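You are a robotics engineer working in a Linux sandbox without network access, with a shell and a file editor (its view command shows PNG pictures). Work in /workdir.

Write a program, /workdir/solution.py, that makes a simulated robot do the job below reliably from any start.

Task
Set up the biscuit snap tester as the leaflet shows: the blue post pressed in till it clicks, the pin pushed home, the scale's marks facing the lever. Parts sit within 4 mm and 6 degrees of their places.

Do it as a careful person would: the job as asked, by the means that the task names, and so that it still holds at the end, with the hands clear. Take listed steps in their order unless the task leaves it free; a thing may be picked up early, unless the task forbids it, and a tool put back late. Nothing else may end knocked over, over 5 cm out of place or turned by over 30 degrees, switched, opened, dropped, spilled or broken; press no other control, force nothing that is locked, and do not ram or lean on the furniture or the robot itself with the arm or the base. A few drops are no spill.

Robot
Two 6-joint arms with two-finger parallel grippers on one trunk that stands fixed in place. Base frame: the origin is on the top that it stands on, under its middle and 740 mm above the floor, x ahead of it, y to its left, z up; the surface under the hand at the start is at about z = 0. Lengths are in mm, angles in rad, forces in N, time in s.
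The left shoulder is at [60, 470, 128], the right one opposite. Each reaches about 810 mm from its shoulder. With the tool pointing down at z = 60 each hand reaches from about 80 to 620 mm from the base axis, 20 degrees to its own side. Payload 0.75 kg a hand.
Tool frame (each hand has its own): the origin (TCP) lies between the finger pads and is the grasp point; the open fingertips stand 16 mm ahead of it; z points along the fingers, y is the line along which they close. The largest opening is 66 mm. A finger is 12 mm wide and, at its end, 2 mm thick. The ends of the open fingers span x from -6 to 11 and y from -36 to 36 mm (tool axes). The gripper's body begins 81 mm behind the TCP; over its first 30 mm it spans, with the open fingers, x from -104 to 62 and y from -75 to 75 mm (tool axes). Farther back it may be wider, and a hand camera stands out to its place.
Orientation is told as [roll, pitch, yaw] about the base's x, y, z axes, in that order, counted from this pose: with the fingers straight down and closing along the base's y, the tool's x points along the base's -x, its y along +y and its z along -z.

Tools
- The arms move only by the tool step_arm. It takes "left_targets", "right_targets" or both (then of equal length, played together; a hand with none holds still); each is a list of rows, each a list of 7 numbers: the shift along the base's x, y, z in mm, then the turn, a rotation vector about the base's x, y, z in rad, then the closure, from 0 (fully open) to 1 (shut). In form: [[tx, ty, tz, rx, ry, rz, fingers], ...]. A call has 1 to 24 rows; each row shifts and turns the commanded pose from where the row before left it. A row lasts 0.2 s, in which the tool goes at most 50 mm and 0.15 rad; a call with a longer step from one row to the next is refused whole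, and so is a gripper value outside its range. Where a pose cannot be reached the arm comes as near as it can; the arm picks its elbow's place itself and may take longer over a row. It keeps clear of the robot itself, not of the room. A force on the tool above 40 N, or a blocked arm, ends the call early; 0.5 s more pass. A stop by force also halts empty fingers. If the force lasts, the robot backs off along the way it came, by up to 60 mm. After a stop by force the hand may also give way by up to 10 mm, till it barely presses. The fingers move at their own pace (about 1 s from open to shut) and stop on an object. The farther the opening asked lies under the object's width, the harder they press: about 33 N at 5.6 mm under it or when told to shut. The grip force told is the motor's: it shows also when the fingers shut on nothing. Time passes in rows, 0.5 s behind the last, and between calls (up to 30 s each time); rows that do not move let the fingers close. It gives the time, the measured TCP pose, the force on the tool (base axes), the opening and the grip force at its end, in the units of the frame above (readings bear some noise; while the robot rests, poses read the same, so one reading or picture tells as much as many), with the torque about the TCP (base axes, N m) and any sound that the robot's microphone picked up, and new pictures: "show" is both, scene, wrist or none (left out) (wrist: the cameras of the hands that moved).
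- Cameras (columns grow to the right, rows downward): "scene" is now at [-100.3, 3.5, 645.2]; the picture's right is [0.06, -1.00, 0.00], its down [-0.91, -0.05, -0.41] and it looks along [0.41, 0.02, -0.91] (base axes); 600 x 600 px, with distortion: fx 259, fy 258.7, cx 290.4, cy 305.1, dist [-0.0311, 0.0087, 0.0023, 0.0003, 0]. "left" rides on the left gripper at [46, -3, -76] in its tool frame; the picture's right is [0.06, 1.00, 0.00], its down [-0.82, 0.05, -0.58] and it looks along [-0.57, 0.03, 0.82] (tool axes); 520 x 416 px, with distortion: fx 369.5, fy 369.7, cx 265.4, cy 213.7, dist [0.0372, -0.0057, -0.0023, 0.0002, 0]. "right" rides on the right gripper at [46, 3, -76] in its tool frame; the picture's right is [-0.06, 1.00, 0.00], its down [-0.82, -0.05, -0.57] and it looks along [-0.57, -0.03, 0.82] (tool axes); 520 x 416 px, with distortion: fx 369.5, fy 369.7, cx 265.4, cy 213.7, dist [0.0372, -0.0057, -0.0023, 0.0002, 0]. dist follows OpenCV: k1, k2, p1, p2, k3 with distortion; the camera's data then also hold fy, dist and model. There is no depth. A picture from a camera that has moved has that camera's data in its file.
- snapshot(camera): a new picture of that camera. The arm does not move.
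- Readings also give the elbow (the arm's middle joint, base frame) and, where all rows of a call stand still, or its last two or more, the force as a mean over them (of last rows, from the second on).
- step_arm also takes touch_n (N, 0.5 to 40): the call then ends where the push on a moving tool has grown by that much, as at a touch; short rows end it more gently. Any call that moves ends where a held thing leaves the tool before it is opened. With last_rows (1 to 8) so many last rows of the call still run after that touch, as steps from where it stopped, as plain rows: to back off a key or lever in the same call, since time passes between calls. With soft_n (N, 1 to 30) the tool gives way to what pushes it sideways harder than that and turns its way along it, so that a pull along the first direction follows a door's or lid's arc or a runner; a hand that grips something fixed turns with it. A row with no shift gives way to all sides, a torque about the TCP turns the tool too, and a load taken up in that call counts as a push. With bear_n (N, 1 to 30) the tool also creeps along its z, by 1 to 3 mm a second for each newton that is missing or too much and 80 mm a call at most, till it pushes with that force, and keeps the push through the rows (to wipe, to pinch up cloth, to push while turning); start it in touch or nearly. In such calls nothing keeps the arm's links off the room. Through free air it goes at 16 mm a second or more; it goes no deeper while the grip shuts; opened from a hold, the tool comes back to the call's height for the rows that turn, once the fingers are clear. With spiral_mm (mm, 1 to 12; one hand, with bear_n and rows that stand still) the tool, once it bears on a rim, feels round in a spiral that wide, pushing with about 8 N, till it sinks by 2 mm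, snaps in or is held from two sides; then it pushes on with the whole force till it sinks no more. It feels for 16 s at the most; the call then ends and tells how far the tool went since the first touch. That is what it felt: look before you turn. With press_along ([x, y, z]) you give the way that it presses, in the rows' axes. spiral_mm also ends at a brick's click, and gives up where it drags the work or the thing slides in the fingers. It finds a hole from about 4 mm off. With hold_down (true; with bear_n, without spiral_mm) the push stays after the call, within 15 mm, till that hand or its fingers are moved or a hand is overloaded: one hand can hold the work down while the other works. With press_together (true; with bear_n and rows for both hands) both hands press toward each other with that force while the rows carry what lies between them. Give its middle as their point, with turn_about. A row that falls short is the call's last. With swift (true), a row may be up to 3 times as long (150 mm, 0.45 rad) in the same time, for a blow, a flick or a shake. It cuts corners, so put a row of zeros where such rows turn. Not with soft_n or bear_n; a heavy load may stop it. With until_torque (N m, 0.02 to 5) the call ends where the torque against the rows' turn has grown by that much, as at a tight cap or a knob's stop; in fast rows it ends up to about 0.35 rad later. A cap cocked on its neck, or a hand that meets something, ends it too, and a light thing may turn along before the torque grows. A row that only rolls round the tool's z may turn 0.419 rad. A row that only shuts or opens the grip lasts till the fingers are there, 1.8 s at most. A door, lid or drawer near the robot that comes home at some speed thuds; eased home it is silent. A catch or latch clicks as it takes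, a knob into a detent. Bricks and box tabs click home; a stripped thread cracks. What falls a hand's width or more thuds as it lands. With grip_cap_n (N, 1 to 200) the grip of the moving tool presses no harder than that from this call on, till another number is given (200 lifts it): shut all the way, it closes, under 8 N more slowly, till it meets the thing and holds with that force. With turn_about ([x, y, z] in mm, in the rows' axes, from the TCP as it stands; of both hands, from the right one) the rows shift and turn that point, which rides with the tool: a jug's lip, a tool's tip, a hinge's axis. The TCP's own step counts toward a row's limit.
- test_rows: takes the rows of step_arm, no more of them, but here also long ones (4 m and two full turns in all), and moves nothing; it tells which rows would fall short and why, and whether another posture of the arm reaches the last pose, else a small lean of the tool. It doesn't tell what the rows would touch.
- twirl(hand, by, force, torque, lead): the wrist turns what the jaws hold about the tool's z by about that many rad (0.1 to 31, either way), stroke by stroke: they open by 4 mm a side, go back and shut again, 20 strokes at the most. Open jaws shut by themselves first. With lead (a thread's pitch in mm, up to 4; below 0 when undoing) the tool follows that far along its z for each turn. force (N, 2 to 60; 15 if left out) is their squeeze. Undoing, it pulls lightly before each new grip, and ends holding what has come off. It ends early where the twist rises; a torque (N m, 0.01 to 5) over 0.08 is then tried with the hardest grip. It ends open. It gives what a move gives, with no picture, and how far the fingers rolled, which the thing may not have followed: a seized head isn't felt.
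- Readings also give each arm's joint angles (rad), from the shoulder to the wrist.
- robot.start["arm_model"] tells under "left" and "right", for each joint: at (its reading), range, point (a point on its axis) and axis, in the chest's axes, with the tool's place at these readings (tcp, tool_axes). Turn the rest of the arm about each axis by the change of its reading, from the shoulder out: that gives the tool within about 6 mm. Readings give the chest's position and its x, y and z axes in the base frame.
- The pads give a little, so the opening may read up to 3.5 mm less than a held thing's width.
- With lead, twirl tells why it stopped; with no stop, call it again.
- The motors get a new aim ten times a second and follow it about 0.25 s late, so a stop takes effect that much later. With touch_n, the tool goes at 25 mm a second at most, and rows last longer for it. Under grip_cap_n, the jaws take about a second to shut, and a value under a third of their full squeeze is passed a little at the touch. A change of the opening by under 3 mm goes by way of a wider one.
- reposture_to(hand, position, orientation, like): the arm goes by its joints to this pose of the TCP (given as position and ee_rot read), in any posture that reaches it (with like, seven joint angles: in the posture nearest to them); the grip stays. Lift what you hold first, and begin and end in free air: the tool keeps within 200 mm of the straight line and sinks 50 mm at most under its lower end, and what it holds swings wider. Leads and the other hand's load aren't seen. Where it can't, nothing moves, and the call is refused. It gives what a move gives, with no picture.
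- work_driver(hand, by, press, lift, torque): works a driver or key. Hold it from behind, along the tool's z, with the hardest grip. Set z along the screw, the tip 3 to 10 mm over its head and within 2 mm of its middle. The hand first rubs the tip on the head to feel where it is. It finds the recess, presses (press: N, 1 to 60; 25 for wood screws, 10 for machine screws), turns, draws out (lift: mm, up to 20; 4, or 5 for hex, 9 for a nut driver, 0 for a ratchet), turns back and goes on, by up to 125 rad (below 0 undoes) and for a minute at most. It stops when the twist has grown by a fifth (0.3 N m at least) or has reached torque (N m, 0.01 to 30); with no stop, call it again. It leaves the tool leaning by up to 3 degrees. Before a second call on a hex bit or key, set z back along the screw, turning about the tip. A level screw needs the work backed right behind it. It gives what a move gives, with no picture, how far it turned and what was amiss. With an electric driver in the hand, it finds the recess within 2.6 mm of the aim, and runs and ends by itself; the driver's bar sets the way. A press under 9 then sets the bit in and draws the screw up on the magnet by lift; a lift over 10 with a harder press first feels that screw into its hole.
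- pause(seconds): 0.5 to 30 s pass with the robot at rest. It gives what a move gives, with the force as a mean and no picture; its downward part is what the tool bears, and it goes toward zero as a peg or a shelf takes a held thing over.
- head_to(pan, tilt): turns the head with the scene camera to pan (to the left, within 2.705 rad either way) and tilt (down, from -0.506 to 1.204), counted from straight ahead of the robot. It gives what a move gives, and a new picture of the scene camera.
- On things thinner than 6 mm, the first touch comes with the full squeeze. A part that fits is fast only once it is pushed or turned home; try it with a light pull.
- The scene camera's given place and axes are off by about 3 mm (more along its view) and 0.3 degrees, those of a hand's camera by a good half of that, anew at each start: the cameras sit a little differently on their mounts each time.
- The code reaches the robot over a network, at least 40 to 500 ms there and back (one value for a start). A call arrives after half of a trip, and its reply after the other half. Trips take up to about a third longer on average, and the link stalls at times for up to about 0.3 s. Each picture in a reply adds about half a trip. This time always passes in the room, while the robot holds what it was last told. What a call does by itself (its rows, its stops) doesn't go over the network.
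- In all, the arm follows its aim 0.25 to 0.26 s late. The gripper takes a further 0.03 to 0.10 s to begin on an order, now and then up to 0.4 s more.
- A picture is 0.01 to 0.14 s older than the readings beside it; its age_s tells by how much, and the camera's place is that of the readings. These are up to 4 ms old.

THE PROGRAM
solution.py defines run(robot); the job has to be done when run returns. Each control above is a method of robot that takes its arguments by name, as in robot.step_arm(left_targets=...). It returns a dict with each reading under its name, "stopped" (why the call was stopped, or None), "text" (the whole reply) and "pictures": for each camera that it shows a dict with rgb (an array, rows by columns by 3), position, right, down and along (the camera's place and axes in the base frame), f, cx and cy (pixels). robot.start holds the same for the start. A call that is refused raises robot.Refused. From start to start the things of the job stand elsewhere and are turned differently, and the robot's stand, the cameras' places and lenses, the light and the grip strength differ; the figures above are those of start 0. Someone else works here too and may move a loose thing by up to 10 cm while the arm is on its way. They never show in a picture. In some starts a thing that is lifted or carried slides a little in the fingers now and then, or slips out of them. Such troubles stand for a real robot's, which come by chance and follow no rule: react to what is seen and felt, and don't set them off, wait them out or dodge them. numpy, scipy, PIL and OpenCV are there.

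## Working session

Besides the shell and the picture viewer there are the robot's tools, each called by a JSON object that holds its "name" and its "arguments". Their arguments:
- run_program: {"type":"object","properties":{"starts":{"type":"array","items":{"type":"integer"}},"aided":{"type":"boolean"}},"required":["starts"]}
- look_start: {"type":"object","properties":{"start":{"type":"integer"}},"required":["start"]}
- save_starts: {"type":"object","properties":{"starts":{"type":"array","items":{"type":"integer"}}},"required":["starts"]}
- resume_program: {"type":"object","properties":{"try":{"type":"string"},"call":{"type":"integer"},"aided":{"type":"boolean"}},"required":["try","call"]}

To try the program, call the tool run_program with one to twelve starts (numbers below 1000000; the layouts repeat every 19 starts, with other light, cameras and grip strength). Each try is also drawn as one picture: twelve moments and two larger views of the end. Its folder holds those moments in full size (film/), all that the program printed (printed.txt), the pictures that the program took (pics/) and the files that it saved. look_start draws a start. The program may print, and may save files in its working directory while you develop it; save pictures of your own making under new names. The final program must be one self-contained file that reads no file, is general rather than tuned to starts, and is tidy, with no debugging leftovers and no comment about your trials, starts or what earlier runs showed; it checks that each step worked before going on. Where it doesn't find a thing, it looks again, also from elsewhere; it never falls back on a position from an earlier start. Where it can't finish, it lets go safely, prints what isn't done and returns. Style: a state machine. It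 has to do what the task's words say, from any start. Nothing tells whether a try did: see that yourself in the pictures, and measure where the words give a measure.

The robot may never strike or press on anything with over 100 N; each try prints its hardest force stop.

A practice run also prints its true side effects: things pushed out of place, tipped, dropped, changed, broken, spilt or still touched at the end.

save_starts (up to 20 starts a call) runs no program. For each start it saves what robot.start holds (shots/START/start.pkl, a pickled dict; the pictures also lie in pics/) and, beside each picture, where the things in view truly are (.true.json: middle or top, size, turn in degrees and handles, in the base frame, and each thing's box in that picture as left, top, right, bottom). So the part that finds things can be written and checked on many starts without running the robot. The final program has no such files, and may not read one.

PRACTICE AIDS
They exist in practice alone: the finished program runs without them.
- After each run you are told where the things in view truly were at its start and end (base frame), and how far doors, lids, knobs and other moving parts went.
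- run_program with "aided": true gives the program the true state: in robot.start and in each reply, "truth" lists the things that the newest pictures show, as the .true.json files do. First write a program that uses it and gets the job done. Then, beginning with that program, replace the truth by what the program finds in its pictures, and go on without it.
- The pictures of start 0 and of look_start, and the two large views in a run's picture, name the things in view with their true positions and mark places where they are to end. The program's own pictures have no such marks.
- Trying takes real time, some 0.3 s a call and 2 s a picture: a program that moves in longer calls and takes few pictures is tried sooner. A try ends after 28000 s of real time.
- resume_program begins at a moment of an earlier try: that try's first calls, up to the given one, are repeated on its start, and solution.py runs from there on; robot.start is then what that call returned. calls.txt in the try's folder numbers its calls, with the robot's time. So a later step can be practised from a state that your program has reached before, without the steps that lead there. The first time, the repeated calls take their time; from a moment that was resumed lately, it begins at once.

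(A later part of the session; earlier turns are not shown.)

```bash
cd /workdir && wc -l src/*.py && ls runs | tail -20
```

```text
    98 src/10_math.py
    66 src/15_kinematics.py
   158 src/20_shapes.py
    60 src/21_models.py
   168 src/22_parts.py
   232 src/30_vision.py
    70 src/40_belief.py
   100 src/45_world.py
   266 src/50_arm.py
   151 src/60_plan.py
   137 src/70_eyes.py
   175 src/75_search.py
   220 src/78_fit.py
   395 src/80_job.py
  2296 total
037_start130
037_start131
037_start132
037_start133
037_start134
037_start135
037_start136
037_start137
038_start138
038_start139
038_start140
038_start141
038_start142
038_start143
038_start144
038_start145
038_start146
038_start147
038_start148
038_start149
```

```bash
cd /workdir && cat src/80_job.py
```

```text
# ---------------------------------------------------------------- the state machine

class State(Enum):
    SURVEY = auto()
    CHOOSE = auto()
    CALIBRATE = auto()
    SEEK = auto()
    READ_SCALE = auto()
    APPROACH = auto()
    GRASP = auto()
    CARRY = auto()
    SET_DOWN = auto()
    FIT = auto()
    RELEASE = auto()
    CHECK = auto()
    PRESS_POST = auto()
    RECOVER = auto()
    FINISH = auto()
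    END = auto()


class Job:
    """Each state is a method that returns the next state."""

    PLACES = np.array(list(product((110, 300, 490), range(-480, 481, 240), [0])))  # where to look for lost things
    MOST_TRIES, MOST_UPSETS, MOST_PRESSES = 16, 20, 3

    def __init__(self, robot):
        self.robot, self.world = robot, World()
        self.arms = [Arm(robot, self.world, side) for side in ("left", "right")]
        self.planner = Planner(self.world, self.arms)
        self.done, self.doubtful, self.arm, self.move = [], [], self.arms[0], None
        self.goal = self.step = STEPS[0]  # the step that is due, and the one whose part is being handled
        self.places = sorted(self.PLACES, key=lambda place: norm(place - self.PLACES.mean(0)))
        self.surveyed = self.scale_read = False
        self.tries = self.misfits = self.upsets = self.presses = 0

    def run(self, state=State.SURVEY):
        while state is not State.END:
            try:
                state = getattr(self, state.name.lower())()
            except (Stopped, self.robot.Refused):
                self.upsets += 1
                state = State.RECOVER if self.upsets <= self.MOST_UPSETS else State.FINISH

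    @property
    def part(self):
        return self.step.part

    def use(self, arm):
        """Gives one arm the table, and parks the other."""
        self.arm = self.arms[arm is self.arms[0]]
        self.arm.park()
        self.arm = arm

    def view(self, point, distance, lean=-10, unlike=()):
        """Picks the nearer arm that can look at a point, and returns its pose for that; None if neither can."""
        for arm in sorted(self.arms, key=lambda arm: norm(arm.chain.shoulder - point) - 150 * (arm is self.arm)):
            tool = viewpoint(arm, point, distance, lean, unlike)
            if tool is not None:
                self.use(arm)
                return tool
        return None

    def lose(self, name):
        """Starts a search for a thing, outward from where it was last. The head is not asked twice about a part."""
        self.surveyed, self.scale_read = name in self.world.strayed, self.scale_read and name != "scale"
        self.world.lose(name)
        last = self.world.middle(name) * (1, 1, 0)
        self.places = [last] + sorted(self.PLACES, key=lambda place: norm(place - last))
        return State.SEEK

    def search(self, sight):
        search = Search(sight)
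        for name in THINGS:
            if name in self.world.missing and search.find(name) and name in self.world.strayed:
                sight.sees_turned(name)

    def rise(self, tool):
        """How far a tool must go up from around the part till its fingertips are over it."""
        top = carry(self.world.pose(self.part), SHAPES[kind_of(self.part)].point)[:, 2].max()
        return max(top - lowest(tool, hand_balls(66)), 0)

    def lookout(self, tool):
        """The tool raised and drawn back, so that the camera has the whole part in view."""
        tool = withdrawn(tool, self.rise(tool) + 28)
        camera = carry(tool, self.world.pose(self.arm.camera, self.arm.side)[:3, 3])
        middle = self.world.middle(self.part)
        if self.part == "lever":
            middle = np.r_[tool[:2, 3], middle[2]]
        ray, back = tool[:3, :3] @ rot(-22 * DEG * Y) @ Z, unit(np.cross(Z, tool[:3, 1]))
        aimed = camera + ray * (middle[2] - camera[2]) / ray[2]
        tools = [pose(back * way) @ tool for way in np.linspace(np.clip((middle - aimed) @ back, 0, 110), 0, 6)]
        return tools[np.minimum(self.arm.gaps([self.arm.solve(T) for T in tools], [self.part]), 12).argmax()]

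    def opening(self, tool):
        """As wide an opening around the part as the things beside it allow."""
        width = self.move.hold.width
        balls = hand_balls(width + 4)
        to_table = max(lowest(tool, balls), 1) / (abs(tool[2, 1]) + 0.01)
        room = min(self.world.room(tool, balls, [self.part], 12.0), to_table)
        return min(width + 2 * np.clip(room + 1, 3.5, 10), 66)

    def holding(self):
        return max(self.move.hold.width - 5, 1.5) < self.arm.width < self.move.hold.width + 2.5

    def put_back(self):
        """Sends the part back to the table for a new start; where its hold allows no spot, to its seat once more."""
        self.move.spot = self.planner.parking(self.move)
        self.tries += self.move.spot is None
        return State.FINISH if self.move.spot is None and self.tries >= self.MOST_TRIES else State.CARRY

    def survey(self):
        """Looks over the table with the head, the arms out of the way."""
        for self.arm in self.arms:
            self.arm.park()
        for pan in (0, 0.5, -0.5):
            if self.world.missing:
                self.search(overview(self.robot, self.world, pan, 1.0))
        self.surveyed = True
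        return State.CHOOSE

    def choose(self):
        """Plans the next move of the first part that is not yet in its place."""
        if self.world.missing - {"leaflet"} and self.places:
            return State.SEEK
        if "pivot" in self.done and not self.world.clicked:
            return State.PRESS_POST if self.presses < self.MOST_PRESSES and self.world.known("pivot") else State.FINISH
        step = next((step for step in STEPS if step.part not in self.done), None)
        if step is None:
            return State.FINISH
        if step is not self.goal:
            self.tries = self.misfits = 0
        self.goal = self.step = step
        if not (self.world.known(self.part) and self.world.known(step.host)) or self.tries >= self.MOST_TRIES:
            return State.FINISH
        if self.part == "scale" and not self.scale_read:
            return State.READ_SCALE
        self.move = self.planner.plan(step)
        if self.move is None:
            self.tries += 3
            return self.lose(self.part)
        self.step = self.move.step
        self.use(self.move.arm)
        return State.APPROACH if self.arm.calibrated else State.CALIBRATE

    def calibrate(self):
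        """Learns the camera's mount from the fingers, and the errors of the joints from a large thing."""
        arm, world, ways, good = self.arm, self.world, [], 0
        for name, lean in product(("base", "holder"), (-15, 10, 0)):
            tool = viewpoint(arm, world.pose(name)[:3, 3], 290, lean, ways) if world.known(name) and good < 2 else None
            if tool is None:
                continue
            ways.append(tool[:3, 0])
            arm.travel(tool, margin=35)
            sight = glance(arm)
            found = match(sight.picture, fingers(66), world.pose(arm.side, arm.camera), spread(2, 0.2))
            if found.score > 0.6:
                sight.trust(arm.side, found)
            good += sight.see_laden(name, world.riders(name), least=0.72)
        arm.calibrated = good > 0
        if arm.calibrated:
            return State.CHOOSE
        self.tries += 3
        world.missing.add("base")
        return State.SURVEY if self.tries < self.MOST_TRIES else State.FINISH

    def seek(self):
        """Looks for what is missing with a hand's camera, at one more place."""
        tool = self.view(self.places[0], 280, -15)
        if tool is not None:
            if not self.arm.calibrated:
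                return State.CALIBRATE
            self.arm.travel(tool)
            self.search(glance(self.arm))
        self.places.pop(0)
        return State.SURVEY if self.world.missing - {"leaflet"} and not self.surveyed else State.CHOOSE

    def read_scale(self):
        """Finds out which side of the scale bears the marks."""
        world, T = self.world, self.world.pose("scale")
        tool = self.view(world.middle("scale"), 220, 5, [T[:3, 0], -T[:3, 0]] + [self.arm.pose[:3, 0]] * self.tries)
        if tool is None:
            return State.FINISH
        if not self.arm.calibrated:
            return State.CALIBRATE
        self.arm.travel(tool)
        self.tries += 1
        sight = glance(self.arm)
        if not sight.see("scale", 4 * SHOVE):
            return self.lose("scale")
        band = sight.sees_band()
        self.scale_read = band is not None
        if self.scale_read and band != (world.pose(self.arm.camera, "scale")[1, 3] < 0):
            world.local["scale"] = world.local["scale"] @ turn(np.pi * Z)
        return State.CHOOSE

    def approach(self):
        """Looks at the part and its neighbours from close by, and plans again with what shows."""
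        arm, world, cradle = self.arm, self.world, self.world.parent[self.part]
        self.tries += 1
        for _ in range(2):
            arm.travel(self.lookout(world.pose(self.part) @ self.move.hold.T))
            sight = glance(arm)
            in_place = cradle not in CRADLES or sight.see_laden(cradle, world.riders(cradle))
            sight.sees_turned(self.part)
            if not sight.see(self.part, spread((8, 8, 0.3), (0.3, 0.3, 12))):
                return self.lose(self.part if in_place or self.tries > 2 else cradle)
            for name in set(world.things([self.part, cradle, *self.done])) & set(THINGS):
                if norm(world.middle(name) - world.middle(self.part)) < 90 + SHAPES[kind_of(name)].radius:
                    sight.see(name, least=0.75)
            before, self.move = self.move.hold.T, self.planner.plan(self.goal, arm)
            if self.move is None or self.move.arm is not arm or self.move.step is not self.step:
                return State.CHOOSE
            if norm(offset(self.move.hold.T, before)[3:]) < 25 * DEG:
                break
        return State.GRASP

    def grasp(self):
        """Lowers the fingers around the part, centres them by sight, shuts them and lifts."""
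        arm, world, hold = self.arm, self.world, self.move.hold
        tool = world.pose(self.part) @ hold.T
        inside = hold.width < 4  # a finger in the cup goes in along its own length
        above, opening = withdrawn(tool, self.rise(tool) + 10, inside), self.opening(tool)
        arm.closure = 1 - opening / 66
        arm.glide(raised(above, 6))
        arm.trim(PADS, above @ PADS, (3, 1.5, 5, 2, 3, 2), tries=3)
        arm.glide(withdrawn(tool, 5, inside), pace=0.5)
        sight = glance(arm)
        if not sight.sees_turned(self.part) and sight.see(self.part, SHOVE):
            arm.trim(PADS, world.pose(self.part) @ hold.T @ PADS, (0.9, 0.6, 0.8, 1.0, 2.0, 1.2))
            arm.shut(12 if self.part == "biscuit" else 200)
            if self.holding():
                arm.load = self.part
                world.strayed.discard(self.part)
                world.attach(self.part, arm.side)
                world.loosen(self.part, about(PADS[:3, 3] - arm.held[:3, 3], spread((0.5, 0.7, 0.4), (1.2, 1.0, 1.5))))
                if Fitting(arm, self.step).engaged():
                    self.move.spot = None
                    return State.FIT
                arm.glide(raised(arm.pose, 22), pace=0.4)
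                return State.CARRY
            arm.open(opening)
            self.planner.shun(arm, tool)
        arm.glide(above)
        arm.closure = 0.0
        return State.CHOOSE

    def carry(self):
        """Takes the part to just before its seat or spot, and looks how it lies in the fingers."""
        arm, world, fitting, final = self.arm, self.world, Fitting(self.arm, self.step), self.move.spot is None
        place, hold = fitting.seat if final else self.move.spot, self.move.hold
        costs = self.planner.costs(self.part, [place], [hold], self.step if final else None)
        twin = KINDS[kind_of(self.part)].twins[costs[0, self.arms.index(arm)].argmin()]
        world.local[self.part], hold.T = world.local[self.part] @ inv(twin), twin @ hold.T
        arm.travel((fitting.before(self.step.depth + 22) if final else raised(place, 22)) @ inv(arm.held))
        if not self.holding():
            return State.RECOVER
        if not final:
            return State.SET_DOWN
        if fitting.look():
            return State.FIT
        self.lose("base")
        return self.put_back()

    def set_down(self):
        """Lowers the part onto its spot till it sinks no more. One that does not show may touch down early."""
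        arm, spot = self.arm, self.move.spot
        start, near = (5, 2.5) if glance(arm).sees_load(arm) else (22, 35)
        arm.trim(arm.held, raised(spot, start), (2, 2, 2, 1.2, 1.2, 3), 4)
        for _ in range(start):
            height = self.world.pose(self.part)[2, 3] - spot[2, 3]
            arm.press(arm.held, raised(spot, np.clip(1, height - 5, height - 2)), -0.3 * Z)
            if height < near and self.world.pose(self.part)[2, 3] - spot[2, 3] > height - 1:
                break
        return State.RELEASE

    def fit(self):
        fitting = Fitting(self.arm, self.step)
        if fitting.run():
            return State.RELEASE
        fitting.back_out()
        fitting.look()
        return State.RELEASE if fitting.engaged(5) else self.put_back()

    def release(self):
        """Lets go and draws the hand back to where it sees the part."""
        arm = self.arm
        arm.ease(-3 * Z * (self.part == "pivot" and self.world.clicked))
        self.world.attach(self.part, None)
        arm.load = None
        arm.open(min(self.opening(arm.pose), self.move.hold.width + 14))
        tool = arm.pose
        arm.glide(withdrawn(tool, self.rise(tool) + 12), pace=0.5)
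        arm.closure = 0.0
        side = None
        if self.part == "lever":
            T = self.world.pose("lever")
            side = viewpoint(arm, carry(T, -90 * X), 190, 0, (T[:3, 0], -T[:3, 0]))
        arm.travel(self.lookout(tool) if side is None else side)
        return State.CHECK

    def check(self):
        """Looks whether the part stayed where it was put; in doubt, from a second side too."""
        arm, world, spot = self.arm, self.world, self.move.spot
        if spot is not None:
            world.stand(self.part, pose(offset(world.pose(self.part), spot)[:3] * (1, 1, 0)) @ spot, 2, 4)
            return State.CHOOSE if glance(arm).see(self.part, SHOVE, 6 * SHOVE) else self.lose(self.part)
        fitting, allowed = Fitting(arm, self.step), min(0.75 + 0.15 * self.misfits, 1)
        misfit = fitting.misfit()
        if misfit is None or (misfit > allowed and self.part not in ("lever", "pin")):
            tool = viewpoint(arm, world.middle(self.part), 190, 10, [arm.pose[:3, 0]])
            if tool is not None:
                arm.travel(tool)
                misfit = fitting.misfit()
        if misfit is None:
            return self.lose(self.part)
        self.misfits += misfit >= allowed
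        if misfit < allowed:
            self.done.append(self.part)
        elif misfit < 1.8 and self.misfits >= 5:
            self.done.append(self.part)
            self.doubtful.append(self.part)
        return State.CHOOSE

    def press_post(self):
        """Presses on the blue post with the shut fingers till its catch takes."""
        world, self.presses = self.world, self.presses + 1
        costs = self.planner.costs("pivot", [world.pose("pivot")], PRESSES)[0]
        if np.isinf(costs.min()):
            return State.FINISH
        a, twin, k = np.unravel_index(costs.argmin(), costs.shape)
        self.use(self.arms[a])
        arm, tool = self.arm, KINDS["pivot"].twins[twin] @ PRESSES[k].T
        if not arm.calibrated:
            return State.CALIBRATE
        arm.travel(raised(world.pose("pivot") @ tool, 40))
        sight = glance(arm)
        if not (sight.see("base", SHOVE) and sight.see("pivot", spread((1, 1, 8), 3))):
            return self.lose("base")
        top, arm.closure = world.pose("pivot") @ tool @ TIPS, 0.97
        arm.trim(TIPS, raised(top, 4), (2, 2, 2, 3, 3, 5), 4)
        for force in (0.5, 2, 3, 4, 6, 9, 13):
            if not world.clicked:
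                arm.press(TIPS, raised(top, min((arm.pose @ TIPS - top)[2, 3] - 3, 0)), -force * Z)
        arm.glide(raised(arm.pose, 30), pace=0.4)
        arm.closure = 0.0
        if world.clicked:
            world.put("pivot", "base", pose(SEATS["pivot"]), spread(0.4, 0.5))
            self.presses = 0
        return State.CHOOSE

    def recover(self):
        """After a stop or a lost grip: gets the hand free, then goes on from what it still holds."""
        arm, part = self.arm, self.arm.load
        self.planner.shun(arm, arm.pose if part or self.move is None else self.world.pose(self.part) @ self.move.hold.T)
        arm.ease()
        if part and self.holding():
            fitting = Fitting(arm, self.step)
            self.tries += 1
            if fitting.engaged(5):
                return State.RELEASE
            if fitting.engaged(-7):
                fitting.back_out()
            arm.glide(raised(arm.pose, 20), pace=0.4)
            return State.CARRY if self.tries % 3 else self.put_back()
        if part:
            self.world.attach(part, None)
            arm.load = None
        arm.open(arm.width + 10)
        arm.glide(raised(arm.pose, max(120 - lowest(arm.pose, arm.balls()), 20)), pace=0.5)
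        arm.closure = 0.0
        return self.lose(part) if part else State.CHOOSE

    def finish(self):
        """Lets go of any load on what lies under it, parks the arms and tells what is left."""
        for arm in self.arms:
            with suppress(Stopped, self.robot.Refused):
                if arm.load:
                    arm.send([arm.solve(raised(arm.pose, -lowest(arm.pose, arm.balls())))], pace=0.2, touch_n=12)
            with suppress(Stopped, self.robot.Refused):
                arm.load = None
                arm.open(arm.width + 10)
                arm.park()
        left = [step.part for step in STEPS if step.part not in self.done]
        left += [f"{part} (not quite in place)" for part in self.doubtful]
        if not self.world.clicked:
            left.append("the blue post's click")
        print("Not done: " + ", ".join(left) if left else "The tester is set up.")
        return State.END


def run(robot):
    Job(robot).run()
```

```bash
cd /workdir && cat src/75_search.py
```

```text
@dataclass
class Find:
    """Where a thing may be: its match, the guess that led there (None for its old place) and that guess's leeway."""

    merit: float
    match: Match = None
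    guess: np.ndarray = None
    leeway: np.ndarray = 0

    def __gt__(self, other):
        return self.merit > other.merit


class Search:
    """A picture laid flat on the table, in which things are sought by their colour and their outline."""

    CELL = 3.0
    TABLE = np.stack(np.mgrid[-75:700:CELL, -620:620:CELL, :1], -1)[:, :, 0]

    def __init__(self, sight):
        self.sight, self.world, self.picture = sight, sight.world, sight.picture
        self.eye, self.masks = self.world.pose(sight.camera), {}
        self.coarse = self.picture if sight.camera == "scene" else self.picture.halved()
        local = carry(inv(self.eye), self.TABLE)
        self.pixels = self.picture.project(local)
        self.shown = self.picture.within(self.pixels) & (local[..., 2] > 20)
        for screen, place, _ in sight.fixed:
            self.shown &= ~self.shadow(screen.solids, self.eye @ place, 12)
        self.light = light = sample(self.picture.rgb, self.pixels).mean(-1)
        usual = np.median(light[self.shown]) if self.shown.any() else 0
        table = cv2.medianBlur(np.where(self.shown, light, usual).clip(0, 255).astype(np.uint8), 91)
        self.bright = ramp((light + 10) / (np.minimum(table, 1.6 * usual) + 10), 1.15, 1.5)

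    def shadow(self, blocks, T, grow=0):
        """The cells of the table that some blocks hide."""
        mask, eye = np.zeros(self.TABLE.shape[:2], np.uint8), self.eye[:3, 3]
        for block in blocks:
            points = carry(T, [rim[0] for rim in block.rims(8)])
            flat = eye + (points - eye) / np.maximum(1 - points[:, 2:] / eye[2], 0.08)
            cells = (flat - self.TABLE[0, 0])[:, 1::-1] / self.CELL
            cv2.fillConvexPoly(mask, cv2.convexHull(np.round(8 * cells).astype(np.int32)), 1, shift=3)
        return cv2.dilate(mask, cv2.getStructuringElement(cv2.MORPH_ELLIPSE, (2 * int(grow / self.CELL) + 1,) * 2)) > 0

    def hidden(self, name):
        if name not in self.masks:
            self.masks[name] = self.shadow(SHAPES[kind_of(name)].solids, self.world.pose(name), 7)
        return self.masks[name]

    def evidence(self, colour, clear):
        """How much each clear cell looks like a thing of this colour. The dark carrier shows by its round rim."""
        if colour in Picture.HUES:
            return sample(self.picture.colour(colour), self.pixels) * clear
        if colour != "dark":
            return sample(self.picture.colour("white"), self.pixels) * self.bright * clear
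        gx, gy = np.gradient(cv2.GaussianBlur(np.log(self.light + 25), (0, 0), 0.7))
        field = (gx + 1j * gy) ** 2 / (gx ** 2 + gy ** 2 + 0.02 ** 2) * clear
        x, y = np.mgrid[-12:13, -12:13] * self.CELL
        ring = np.exp(2j * np.arctan2(y, x) - ((np.hypot(x, y) - 26) / 6) ** 2)
        votes = cv2.filter2D(field.real, -1, ring.real) + cv2.filter2D(field.imag, -1, ring.imag)
        return cv2.dilate(ramp(votes / np.abs(ring).sum(), 0.03, 0.4), np.ones((7, 7)))

    def blobs(self, evidence, size, most=7):
        """The places on the table with the most evidence for a thing of this radius."""
        blur = min(0.35 * size, 40) / self.CELL
        peaks = cv2.GaussianBlur(evidence.astype(np.float32), (0, 0), blur, borderType=cv2.BORDER_CONSTANT)
        if size < 100:
            peaks *= peaks == cv2.dilate(peaks, np.ones((5, 5)))
        for _ in range(most):
            cell = np.unravel_index(peaks.argmax(), peaks.shape)
            if peaks[cell] < 0.08:
                return
            yield self.TABLE[cell]
            peaks[norm(self.TABLE - self.TABLE[cell]) < min(0.7 * size, 100)] = 0

    def over(self, place, height):
        """The point at this height that hides a place on the table."""
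        return place + (self.eye[:3, 3] - place) * height / self.eye[2, 3]

    def cast(self, points):
        """The places on the table that some points hide."""
        eye = self.eye[:3, 3]
        return eye + (points - eye) / np.maximum(1 - points[:, 2:] / eye[2], 0.08)

    def centred(self, shape, T, blob, clear):
        """A pose shifted till what shows of a shape over the clear cells has its middle at the blob."""
        for _ in range(3):
            places = self.cast(carry(T, shape.point[::7]))
            cells = np.clip((places - self.TABLE[0, 0])[:, :2] / self.CELL, 0, np.array(clear.shape) - 1).astype(int)
            shown = clear[cells[:, 0], cells[:, 1]]
            if 0 < shown.mean() < 0.8:
                T = pose((blob - places[shown].mean(0)) * (0.8, 0.8, 0)) @ T
        return T

    def guesses(self, kind, shape, blob, rest, clear):
        """The likeliest poses (camera frame) at which a thing that rests in this way would hide that place."""
        back, eye, found = inv(self.eye), self.eye[:3, 3], []
        pitch = np.clip(5 * norm(blob - eye) / (shape.radius * self.coarse.focal[0]) / DEG, 4, 18)
        middle = shape.bulk[0].middle if kind == "pin" else shape.middle
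        for T in headings(kind, rest, pitch):
            if kind == "leaflet" and T[0, 1] < 0.7:
                continue
            T = pose(self.over(blob, carry(T, middle)[2]) - carry(T, middle)) @ T
            T = back @ (self.centred(shape, T, blob, clear) if kind in ("scale", "guide", "pivot") else T)
            outline = Outline(self.coarse, shape, T, self.sight.fixed, 200)
            if len(outline.pixels) >= 12:
                shift, score = outline.best_shift(back[:3, :2].T, 0.55 * shape.radius)
                found.append((score, pose(shift) @ T))
        return [T for score, T in sorted(found, key=lambda guess: -guess[0])[:4] if score > 0.3]

    def filled(self, shape, T, evidence, clear):
        """How well the evidence fills a shape's shadow and keeps out of its surroundings."""
        inside, around = (self.shadow(shape.bulk, T, grow) & clear for grow in (0, 6 + 0.15 * shape.radius))
        return 2 * evidence[inside].sum() / (inside.sum() + evidence[around].sum() + 1e-6)

    def fits(self, name, shape, T, evidence, clear):
        """The finds that a guess (camera frame) leads to: lying flat, and leaning if it may."""
        world, axes, strayed = self.world, np.kron(np.eye(2), self.eye[:3, :3].T), name in self.world.strayed
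        for leeway in world.leeways(name, self.eye @ T):
            cov = axes @ (spread((6, 6, 1.5), (0.5, 0.5, 8)) + leeway) @ axes.T
            found = Match(self.picture, shape, T, T, cov, self.sight.screens([name], shape, T))
            flaws = 0.07 * leeway.any() + 0.3 * ramp(found.share - 0.2 * strayed, 0.65, 0.25)
            if strayed:
                flaws += 0.2 * ramp(world.room(self.eye @ found.T, part_balls(kind_of(name)), [name]), -4, -9)
            if name not in ("carrier", "lever", "leaflet"):
                flaws += 0.6 * max(0.9 - self.filled(shape, self.eye @ found.T, evidence, clear), 0)
            yield Find(found.merit - flaws, found, self.eye @ T, leeway)

    def scan(self, name, floors=()):
        """A thing's likeliest place on the free table, or also on these floors."""
        world, kind, best = self.world, kind_of(name), Find(0.0)
        shape = world.laden(name, world.riders(name))
        clear = self.shown & ~np.any([self.hidden(other) for other in world.things([name, *floors])], 0)
        evidence = self.evidence(shape.colour, clear)
        if kind == "scale":
            evidence = np.maximum(evidence, self.evidence("red", clear))
        for blob in self.blobs(evidence, shape.radius):
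            heights = world.floors(self.over(blob, 30)) if floors else [0]
            for height, (fallen, rest) in product(heights, enumerate(RESTS[kind])):
                for T in self.guesses(kind, shape, blob, raised(rest, height), clear):
                    new = max(self.fits(name, shape, T, evidence, clear))
                    new.merit -= bool(fallen) * min(0.02 + 12 / (new.match.length + 1), 0.12)
                    best = max(best, new)
                    if new.merit < max(best.merit, 0.6) - 0.25:
                        break
            if best.merit > (0.7 if shape.radius > 100 else 0.8):
                break
        return best

    def best(self, name):
        """A thing's likeliest place: on the table, where it belongs, or on something that it has fallen onto."""
        world, best = self.world, Find(0.0)
        if self.sight.camera != "scene" and world.parent[name] and world.known(world.parent[name]):
            found = self.sight.find(name, (), spread(3, 3))
            best = Find((found.merit + 0.05) * (found.length > 60 and found.merit > 0.6), found)
        for floors in [(), FLOORS][:1 + (name in world.strayed)]:
            if best.merit < 0.8:
                best = max(best, self.scan(name, floors))
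        return best

    def find(self, name):
        """Whether a thing shows anywhere in the picture. If so, it is believed there."""
        world, best = self.world, self.best(name)
        if best.merit < (0.68 if name == "carrier" else 0.56):
            return False
        if best.guess is None:
            world.missing.discard(name)
            world.loosen(name, spread(2, 2))
        else:
            world.stand(name, best.guess, 10, 15)
            world.loosen(name, best.leeway)
        self.sight.trust(name, best.match)
        world.loosen(name, spread((2, 2, 0), (0, 0, 80 / SHAPES[kind_of(name)].radius)) + 0.3 * best.leeway)
        self.masks.pop(name, None)
        return True
```

```bash
cd /workdir && cat src/60_plan.py src/22_parts.py
```

```text
# ---------------------------------------------------------------- which hand, which hold, which way

@dataclass
class Move:
    """One pick and place: to the part's seat, or to a spot on the table for another hold or out of the way."""

    step: Step
    arm: Arm
    hold: Hold
    spot: np.ndarray = None


class Planner:
    RELAY = 3.0  # what setting a part down on the way costs

    def __init__(self, world, arms):
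        self.world, self.arms, self.shunned = world, arms, []

    def shun(self, arm, tool):
        """Makes tool poses like one that has failed dearer."""
        self.shunned.append((self.arms.index(arm), tool))

    def costs(self, part, places, choices, step=None, around=True):
        """What it costs to hold a part at some places, or to do a step there, by place, arm, twin and hold."""
        twins = KINDS[kind_of(part)].twins
        tools = np.asarray(places)[:, None, None] @ twins[:, None] @ np.array([hold.T for hold in choices])
        lean = np.arctan2(-tools[..., 2, 0], -tools[..., 2, 2]) / DEG
        steep = tools[..., 2, 2] < (-0.6 if step else -0.53)
        cost = np.where(steep, (lean / 45) ** 2 + 8 * tools[..., 2, 1] ** 2, np.inf)
        hover = 30 * Z
        if step:
            cost += 2 * ramp(lean, 10, 45) ** 2 + 8 * ramp(lean, 0, -45) ** 1.5
            hover = places[0][:3, :3] @ step.way * -(step.depth + 10)
        cost = np.stack([cost + np.maximum(arm.chain.strain(tools), arm.chain.strain(pose(hover) @ tools))
                         for arm in self.arms], 1)
        for a, tool in self.shunned:
            cost[:, a] += 2 * np.exp(-(((tools - tool) / (0.2, 0.2, 0.2, 30)) ** 2).sum((-1, -2)))
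        for k, hold in enumerate(choices):
            balls, fit = hand_balls(hold.width + 4), np.isfinite(cost[..., k]).any(1)
            poses, crowding = tools[:, :, k][fit], np.zeros(fit.shape)
            body = balls[balls[:, 3] > 10]
            tips, rest = np.where(lowest(poses, balls) > 1.2, 10.0, 0), lowest(poses, body)
            if around:
                tips = np.minimum(tips, self.world.room(poses, balls, [part], 10.0))
                rest = np.minimum(rest, self.world.room(poses, body, [part], 20.0))
            tight = 2 * ramp(tips, 10, 0) ** 2 + 2 * ramp(rest, 20, 3) ** 2
            crowding[fit] = np.where((tips > 0.5) & (rest > 3), tight, np.inf)
            if step:
                crowding[fit] += 5 * ramp(self.outlook(pose(hover) @ poses, hold, step), 450, 50) ** 2
            cost[..., k] += crowding[:, None]
        return cost

    def outlook(self, tools, hold, step):
        """About how many pixels of edges to steer a step by the camera has in view from these tool poses."""
        world, arm = self.world, self.arms[0]
        marks = np.concatenate([carry(world.pose(name), part_balls(kind_of(name))[:, :3])
                                for name in ("base", *step.marks)])
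        mount, points = world.pose(arm.camera, arm.side), (marks - tools[:, None, :3, 3]) @ tools[:, :3, :3]
        rays = carry(inv(mount), points)
        shown = (np.abs(rays[..., :2]) < (0.66, 0.52) * rays[..., 2:]).all(-1)
        for screen, back in ((fingers(hold.width), np.eye(4)), (SHAPES[kind_of(step.part)], hold.T)):
            shown[shown] = ~screen.hides(carry(back, mount[:3, 3]), carry(back, points[shown]), 1)
        return (1500 * shown / norm(rays)).sum(-1)

    def spots(self, part):
        """Free places on the table for the part in its resting poses, with a cost for tight ones."""
        kind = kind_of(part)
        fallen = kind != "pin" and self.world.pose(part)[2, 2] < (0.95 if part in self.world.strayed else 0.7)
        places = np.array([pose((x, y, 0)) @ T for rest in RESTS[kind][:None if fallen else 1]
                           for T in headings(kind, rest, 30 if fallen else 20)
                           for x, y in product(range(70, 460, 35), range(-350, 351, 35))])
        gaps = self.world.room(places, part_balls(kind), [part], 45.0)
        return places[gaps > 22], ramp(gaps[gaps > 22], 45, 22)

    def parking(self, move, least=0):
        """The best spot for setting down a move's part, at least this far from where it is; None if there is none."""
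        part, hand = move.step.part, self.arms.index(move.arm)
        spots, tight = self.spots(part)
        ways = norm(spots[:, :3, 3] - self.world.middle(part))
        costs = self.costs(part, spots, [move.hold], around=False)[:, hand].min((1, 2))
        for spot in spots[np.argsort(costs + tight + ways / 300 + 5 * (ways < least))[:200]]:
            if self.costs(part, [spot], [move.hold])[0, hand].min() < max(costs.min() + 2, 5):
                return spot
        return None

    def plan(self, step, arm=None):
        """The next move that brings a part toward its seat, or None. An arm that is given is preferred."""
        for _ in range(25):
            move = self.cheapest(step, arm) or self.clearing(step, arm)
            if move is None or move.arm.reaches(self.world.pose(move.step.part) @ move.hold.T):
                return move
            self.shun(move.arm, self.world.pose(move.step.part) @ move.hold.T)
        return None

    def picks(self, part, arm):
        """What it costs to pick a part up, by arm, twin and hold."""
        choices, changes = KINDS[kind_of(part)].holds, [[[arm not in (None, other)]] for other in self.arms]
        return self.costs(part, [self.world.pose(part)], choices)[0] + [hold.cost for hold in choices] + changes

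    def choice(self, step, costs):
        """The move that costs least, with the indices of its arm and hold."""
        kind, (a, twin, k) = KINDS[kind_of(step.part)], np.unravel_index(costs.argmin(), costs.shape)
        hold = Hold(kind.twins[twin] @ kind.holds[k].T, kind.holds[k].width, costs.min())
        return Move(step, self.arms[a], hold), (a, k)

    def cheapest(self, step, arm):
        picks = self.picks(step.part, arm)
        onward = self.costs(step.part, [self.world.seat(step)], KINDS[kind_of(step.part)].holds, step)[0].min(1)
        stops = np.full(onward.shape, -1)
        if np.isfinite(picks.min()) and (picks + onward[:, None]).min() > self.RELAY + 1:
            spots, tight = self.spots(step.part)
            onward, stops = self.relays(step.part, picks.min(1), onward, spots, tight)
        move, index = self.choice(step, picks + onward[:, None])
        if stops[index] >= 0:
            move.spot = spots[stops[index]]
        return move if np.isfinite(move.hold.cost) else None

    def clearing(self, step, arm):
        """A move that takes the nearest loose neighbour out of a part's way, or None."""
        world, above = self.world, self.world.middle(step.part) + 40 * Z
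        loose = [other for other in STEPS
                 if other is not step and world.known(other.part) and not world.parent[other.part]]
        for other in sorted(loose, key=lambda other: norm(world.middle(other.part) - above)):
            move, _ = self.choice(other, self.picks(other.part, arm))
            if np.isfinite(move.hold.cost) and norm(world.middle(other.part) - above) < 100:
                move.spot = self.parking(move, 200)
                return None if move.spot is None else move
        return None

    def relays(self, part, picks, direct, spots, tight):
        """For each arm and hold, the cost of the way on with up to two stops, and the spot of the first stop."""
        choices = KINDS[kind_of(part)].holds
        extra = np.array([hold.cost for hold in choices])
        there, checked = self.costs(part, spots, choices, around=False).min(2), set()
        while True:
            onward, stops, tables = direct, np.full(direct.shape, -1), []
            for _ in range(2):
                afresh = (there + onward + extra).reshape(len(spots), -1)
                through = there + (afresh.min(1) + tight + self.RELAY)[:, None, None]
                tables.append((stops.ravel(), afresh.argmin(1)))
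                stops = np.where(through.min(0) < direct, through.argmin(0), -1)
                onward = np.minimum(through.min(0), direct)
            first = stops.ravel()[(picks + onward).argmin()]
            later, best = tables[1]
            unchecked = list({first, later[best[first]]} - checked - {-1}) if first >= 0 else []
            if not unchecked:
                return onward, stops
            there[unchecked] = self.costs(part, spots[unchecked], choices).min(2)
            checked.update(unchecked)


# ---------------------------------------------------------------- how the parts are held and where they go

PAD_X, TIP_Z = 3.4, 16.3  # the fingers' middle line and their ends in the tool frame
PADS, TIPS = pose((PAD_X, 0, 8)), pose((PAD_X, 0, TIP_Z))
LEANS = (-45, -35, -25, -15, -5, 5, 12, 19, 26, 33, 39, 45)


@dataclass
class Hold:
    """A way to hold a part: the tool's pose in the part's frame, the width gripped, and how poor a hold it is."""

    T: np.ndarray
    width: float
    cost: float


def holds(width, point, depths, yaws=(0,), back=0.0, cost=0.0, leans=LEANS, rolls=(0,)):
    """Holds whose fingers pass through a point, at every lean; a lean above zero lowers the camera."""
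    return [Hold(pose(point, rot(X * roll * DEG) @ rot(Z * yaw * DEG) @ DOWN) @ pose(back * X, rot(-Y * lean * DEG))
                 @ pose((-PAD_X, 0, depth - TIP_Z)), width, cost + 0.08 * (max(depths) - depth))
            for roll, yaw, lean, depth in product(rolls, yaws, leans, depths)]


def rightings(width, heights, depths, yaws=(0,)):
    """Holds for a part that has fallen over."""
    leans = [way * lean for way in (-1, 1) for lean in (45, 67, 90, 130)]
    return [hold for z in heights for hold in holds(width, (0, 0, z), depths, yaws, 0, 1.5, leans)]


def pinches():
    """Holds on an end wall of the cup, for when it lies on its side."""
    return [hold for side, way in product((-1, 1), repeat=2)
            for hold in holds(3, (33.5, 6 * side, 23), (2,), (90 * way,), 0, 1.5, (45 * side * way,))]


def rollings(width, point, depth, roll):
    """Holds for a part that has rolled over about its length."""
    return holds(width, point, (depth,), (0, 180), 0, 1.5, (-15, 0, 15), (-roll, roll))


def spins(axis, count):
    return np.array([turn(axis * 2 * np.pi * k / count) for k in range(count)])


@dataclass
class Kind:
    """A kind of part: the turns that leave it the same, and its holds."""

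    twins: np.ndarray
    holds: list


def weight(width, height):
    twins = np.r_[spins(Z, 24), pose(height * Z) @ turn(np.pi * X) @ spins(Z, 24)]
    return Kind(twins, holds(width, (0, 0, 6), (4.5, 3, 1.5)) + holds(width, (0, 0, 6), (4,), cost=1.5, leans=(90,)))


KINDS = {
    "cup": Kind(spins(Z, 2), holds(38, (0, 0, 23), (6, 4), back=14)
                + rightings(38, (14,), (0,)) + rollings(28, (0, 0, 14), -8, 90) + pinches()),
    "support": Kind(spins(Z, 2), holds(12, (0, 0, 35), (5,), back=6) + holds(44, (0, 0, 32), (10,), (90,), cost=0.4)
                    + rightings(44, (10, 25), (0.5,), (90,)) + rightings(12, (22,), (6, -8))
                    + rollings(40, (0, 0, 20), 2, 90)),
    "guide": Kind(spins(Z, 2), holds(28, (0, 0, 52), (16,)) + holds(16, (0, 0, 40), (12,), (90,), cost=0.2)
                  + rightings(28, (10, 25, 42, 70), (2.5,)) + rightings(16, (10, 36, 70), (7, -6), (90,))),
    "pivot": Kind(spins(Z, 2), holds(32, (0, 0, 52), (16,)) + holds(26, (0, 0, 50), (14,), (90,), cost=0.2)
                  + rightings(32, (10, 25, 45), (7, -4)) + rightings(26, (10, 45), (10, -6), (90,))),
    "biscuit": Kind(spins(Z, 2), holds(29, (0, 0, 5.5), (9, 3, 1), (90,))),
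    "lever": Kind(spins(Z, 1), holds(12, (-14, 0, 0), (11,), (0, 180))
                  + rollings(18, (-14, 0, 0), 3.5, 90) + rollings(21.6, (-14, 0, 0), 2.1, 57)),
    "pin": Kind(spins(Y, 36), holds(18, (0, -10, 0), (5,), (90,)) + holds(18, (0, -6, 0), (4,), (90,), 0, 1.5, (45,))),
    "scale": Kind(spins(Z, 1), holds(6, (0, 0, 68), (16,), (0, 180), back=8)
                  + holds(44, (0, 0, 65), (16,), (90, 270), cost=0.4)
                  + rightings(44, (14,), (2,), (90, 270)) + rightings(44, (50,), (1,), (90, 270))),
    "carrier": Kind(spins(Z, 24), holds(8, (0, 0, 38), (14,)) + holds(8, (0, 0, 38), (9,), cost=1.0, leans=(-70, 70))
                    + holds(52, (0, 0, 14), (3,), cost=1.5, leans=(-95, -70, 70, 95))),
    "large": weight(50, 12), "medium": weight(37, 11.8), "small": weight(28, 10.6),
}
WEIGHTS = {"lever": 0.9, "large": 1.0, "medium": 0.5, "small": 0.25}  # N, of the parts that bend an arm
PRESSES = holds(2, (0, 11.4, 87), (0,), (90, 270))  # the shut fingers on a prong of the blue post


@dataclass
class Step:
    """A step of the leaflet: a part, the thing that takes it, its seat there, and its way in from the first touch."""

    part: str
    host: str
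    seat: tuple
    depth: float
    marks: tuple = ()  # seated parts to steer by, besides the base
    way: tuple = (0, 0, -1)


STEPS = (
    Step("cup", "base", (0, 0, 8), 12),
    Step("support 1", "base", (0, 31, 8), 12, ("cup",)),
    Step("support 2", "base", (0, -31, 8), 12, ("cup", "support 1")),
    Step("guide", "base", (68, 0, 8), 12, ("support 1", "support 2")),
    Step("pivot", "base", (-115, 0, 8), 12),
    Step("biscuit", "base", (0, 0, 48), 5, ("support 1", "support 2", "guide")),
    Step("lever", "base", (-11.5, 0, 80), 24, ("pivot", "guide", "support 1", "support 2")),
    Step("pin", "pivot", (0, -16, 72), 38, ("pivot", "lever"), (0, 1, 0)),
    Step("scale", "base", (118, 44, 8), 12, ("guide",)),
    Step("carrier", "lever", (129.5, 0, -3), 12, ("guide", "scale", "lever")),
    Step("large", "carrier", (0, 0, 16), 44, ("guide", "scale", "carrier")),
    Step("medium", "carrier", (0, 0, 28), 32, ("guide", "scale", "large")),
    Step("small", "carrier", (0, 0, 39.8), 20.2, ("guide", "scale", "large", "medium")),
)
SEATS = {step.part: step.seat for step in STEPS}
THINGS = ("base", "leaflet", "holder", "rest", "cup", "scale", "pivot", "guide", "support 1", "support 2",
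          "large", "medium", "small", "carrier", "lever", "pin", "biscuit")  # the easiest to find come first


def kind_of(name):
    return name.split()[0]


@cache
def hand_balls(opening):
    """Balls (x, y, z, radius) in the tool frame that cover the fingers, the gripper, its camera and the wrist."""
    balls = [(*(a + (b - a) * share), 0.7 + 5 * share) for finger in fingers(opening).solids
             for b, a in zip(*finger.corners) for share in (0, 0.1, 0.2, 0.35, 0.5, 0.65, 0.8, 1)]
    balls += [(x, y, -88, 17) for x in (-12, 22) for y in range(-60, 61, 20)]
    balls += [(x, y, z, 17) for x in (-89, -68, -45) for y in (-12, 12) for z in (-98, -125)]
    balls += [(50, y, z, 17) for y in (-10, 10) for z in (-86, -105)]
    return np.array(balls + [(0, 0, z, 38) for z in (-130, -165, -200)])


@cache
def part_balls(kind):
    points = SHAPES[kind].point
    _, first = np.unique(np.round(points / 7), axis=0, return_index=True)
    return np.c_[points[first], np.zeros(len(first))]


def resting(kind, *tilts):
    """The poses in which a part lies on the table when tilted by these rotation vectors (degrees)."""
    poses = [turn(np.array(tilt) * DEG) for tilt in tilts]
    return [pose(-Z * carry(T, SHAPES[kind].point)[:, 2].min()) @ T for T in poses]


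RESTS = {
    "cup": resting("cup", 0 * X, 90 * X, 90 * Y),
    "support": resting("support", 0 * X, 90 * X, 90 * Y),
    "guide": resting("guide", 0 * X, 90 * Y, 90 * X),
    "pivot": resting("pivot", 0 * X, 90 * Y, 90 * X),
    "lever": resting("lever", -4.6 * Y, Y + 90 * X, Y - 90 * X, 180 * X),
    "pin": resting("pin", -7.5 * X, 90 * X),
    "scale": resting("scale", 0 * X, 93.6 * X, -93.6 * X, 90 * Y),
    "carrier": resting("carrier", 0 * X, 28.6 * X, 116.6 * X),
    **{kind: resting(kind, 0 * X, 90 * X) for kind in ("large", "medium", "small")},
}
RESTS.update({kind: [np.eye(4)] for kind in SHAPES if kind not in RESTS})
LIKENESSES = {  # turns about a part's middle that leave it looking much the same
    "cup": spins(X, 2), "support": spins(Y, 4), "guide": spins(X, 2), "pivot": spins(X, 2),
    "scale": [np.eye(4)] + [turn(np.pi * rest[2, :3]) for rest in RESTS["scale"][1:3]],
    "lever": [pose(6 * Z) @ end @ roll @ pose(-6 * Z) for end in spins(Z, 2) for roll in spins(X, 12)],
}


def headings(kind, rest, pitch):
    """A resting pose turned about the vertical in steps of pitch degrees, without repeats."""
    twins = KINDS[kind].twins if kind in KINDS else spins(Z, 1)
    repeats = ((rest @ twins)[:, 2, :3] @ rest[2, :3] > 0.9999).sum()
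    return [turn(Z * angle * DEG) @ rest for angle in np.arange(0, 359 / repeats if repeats < 5 else 1, pitch)]
```

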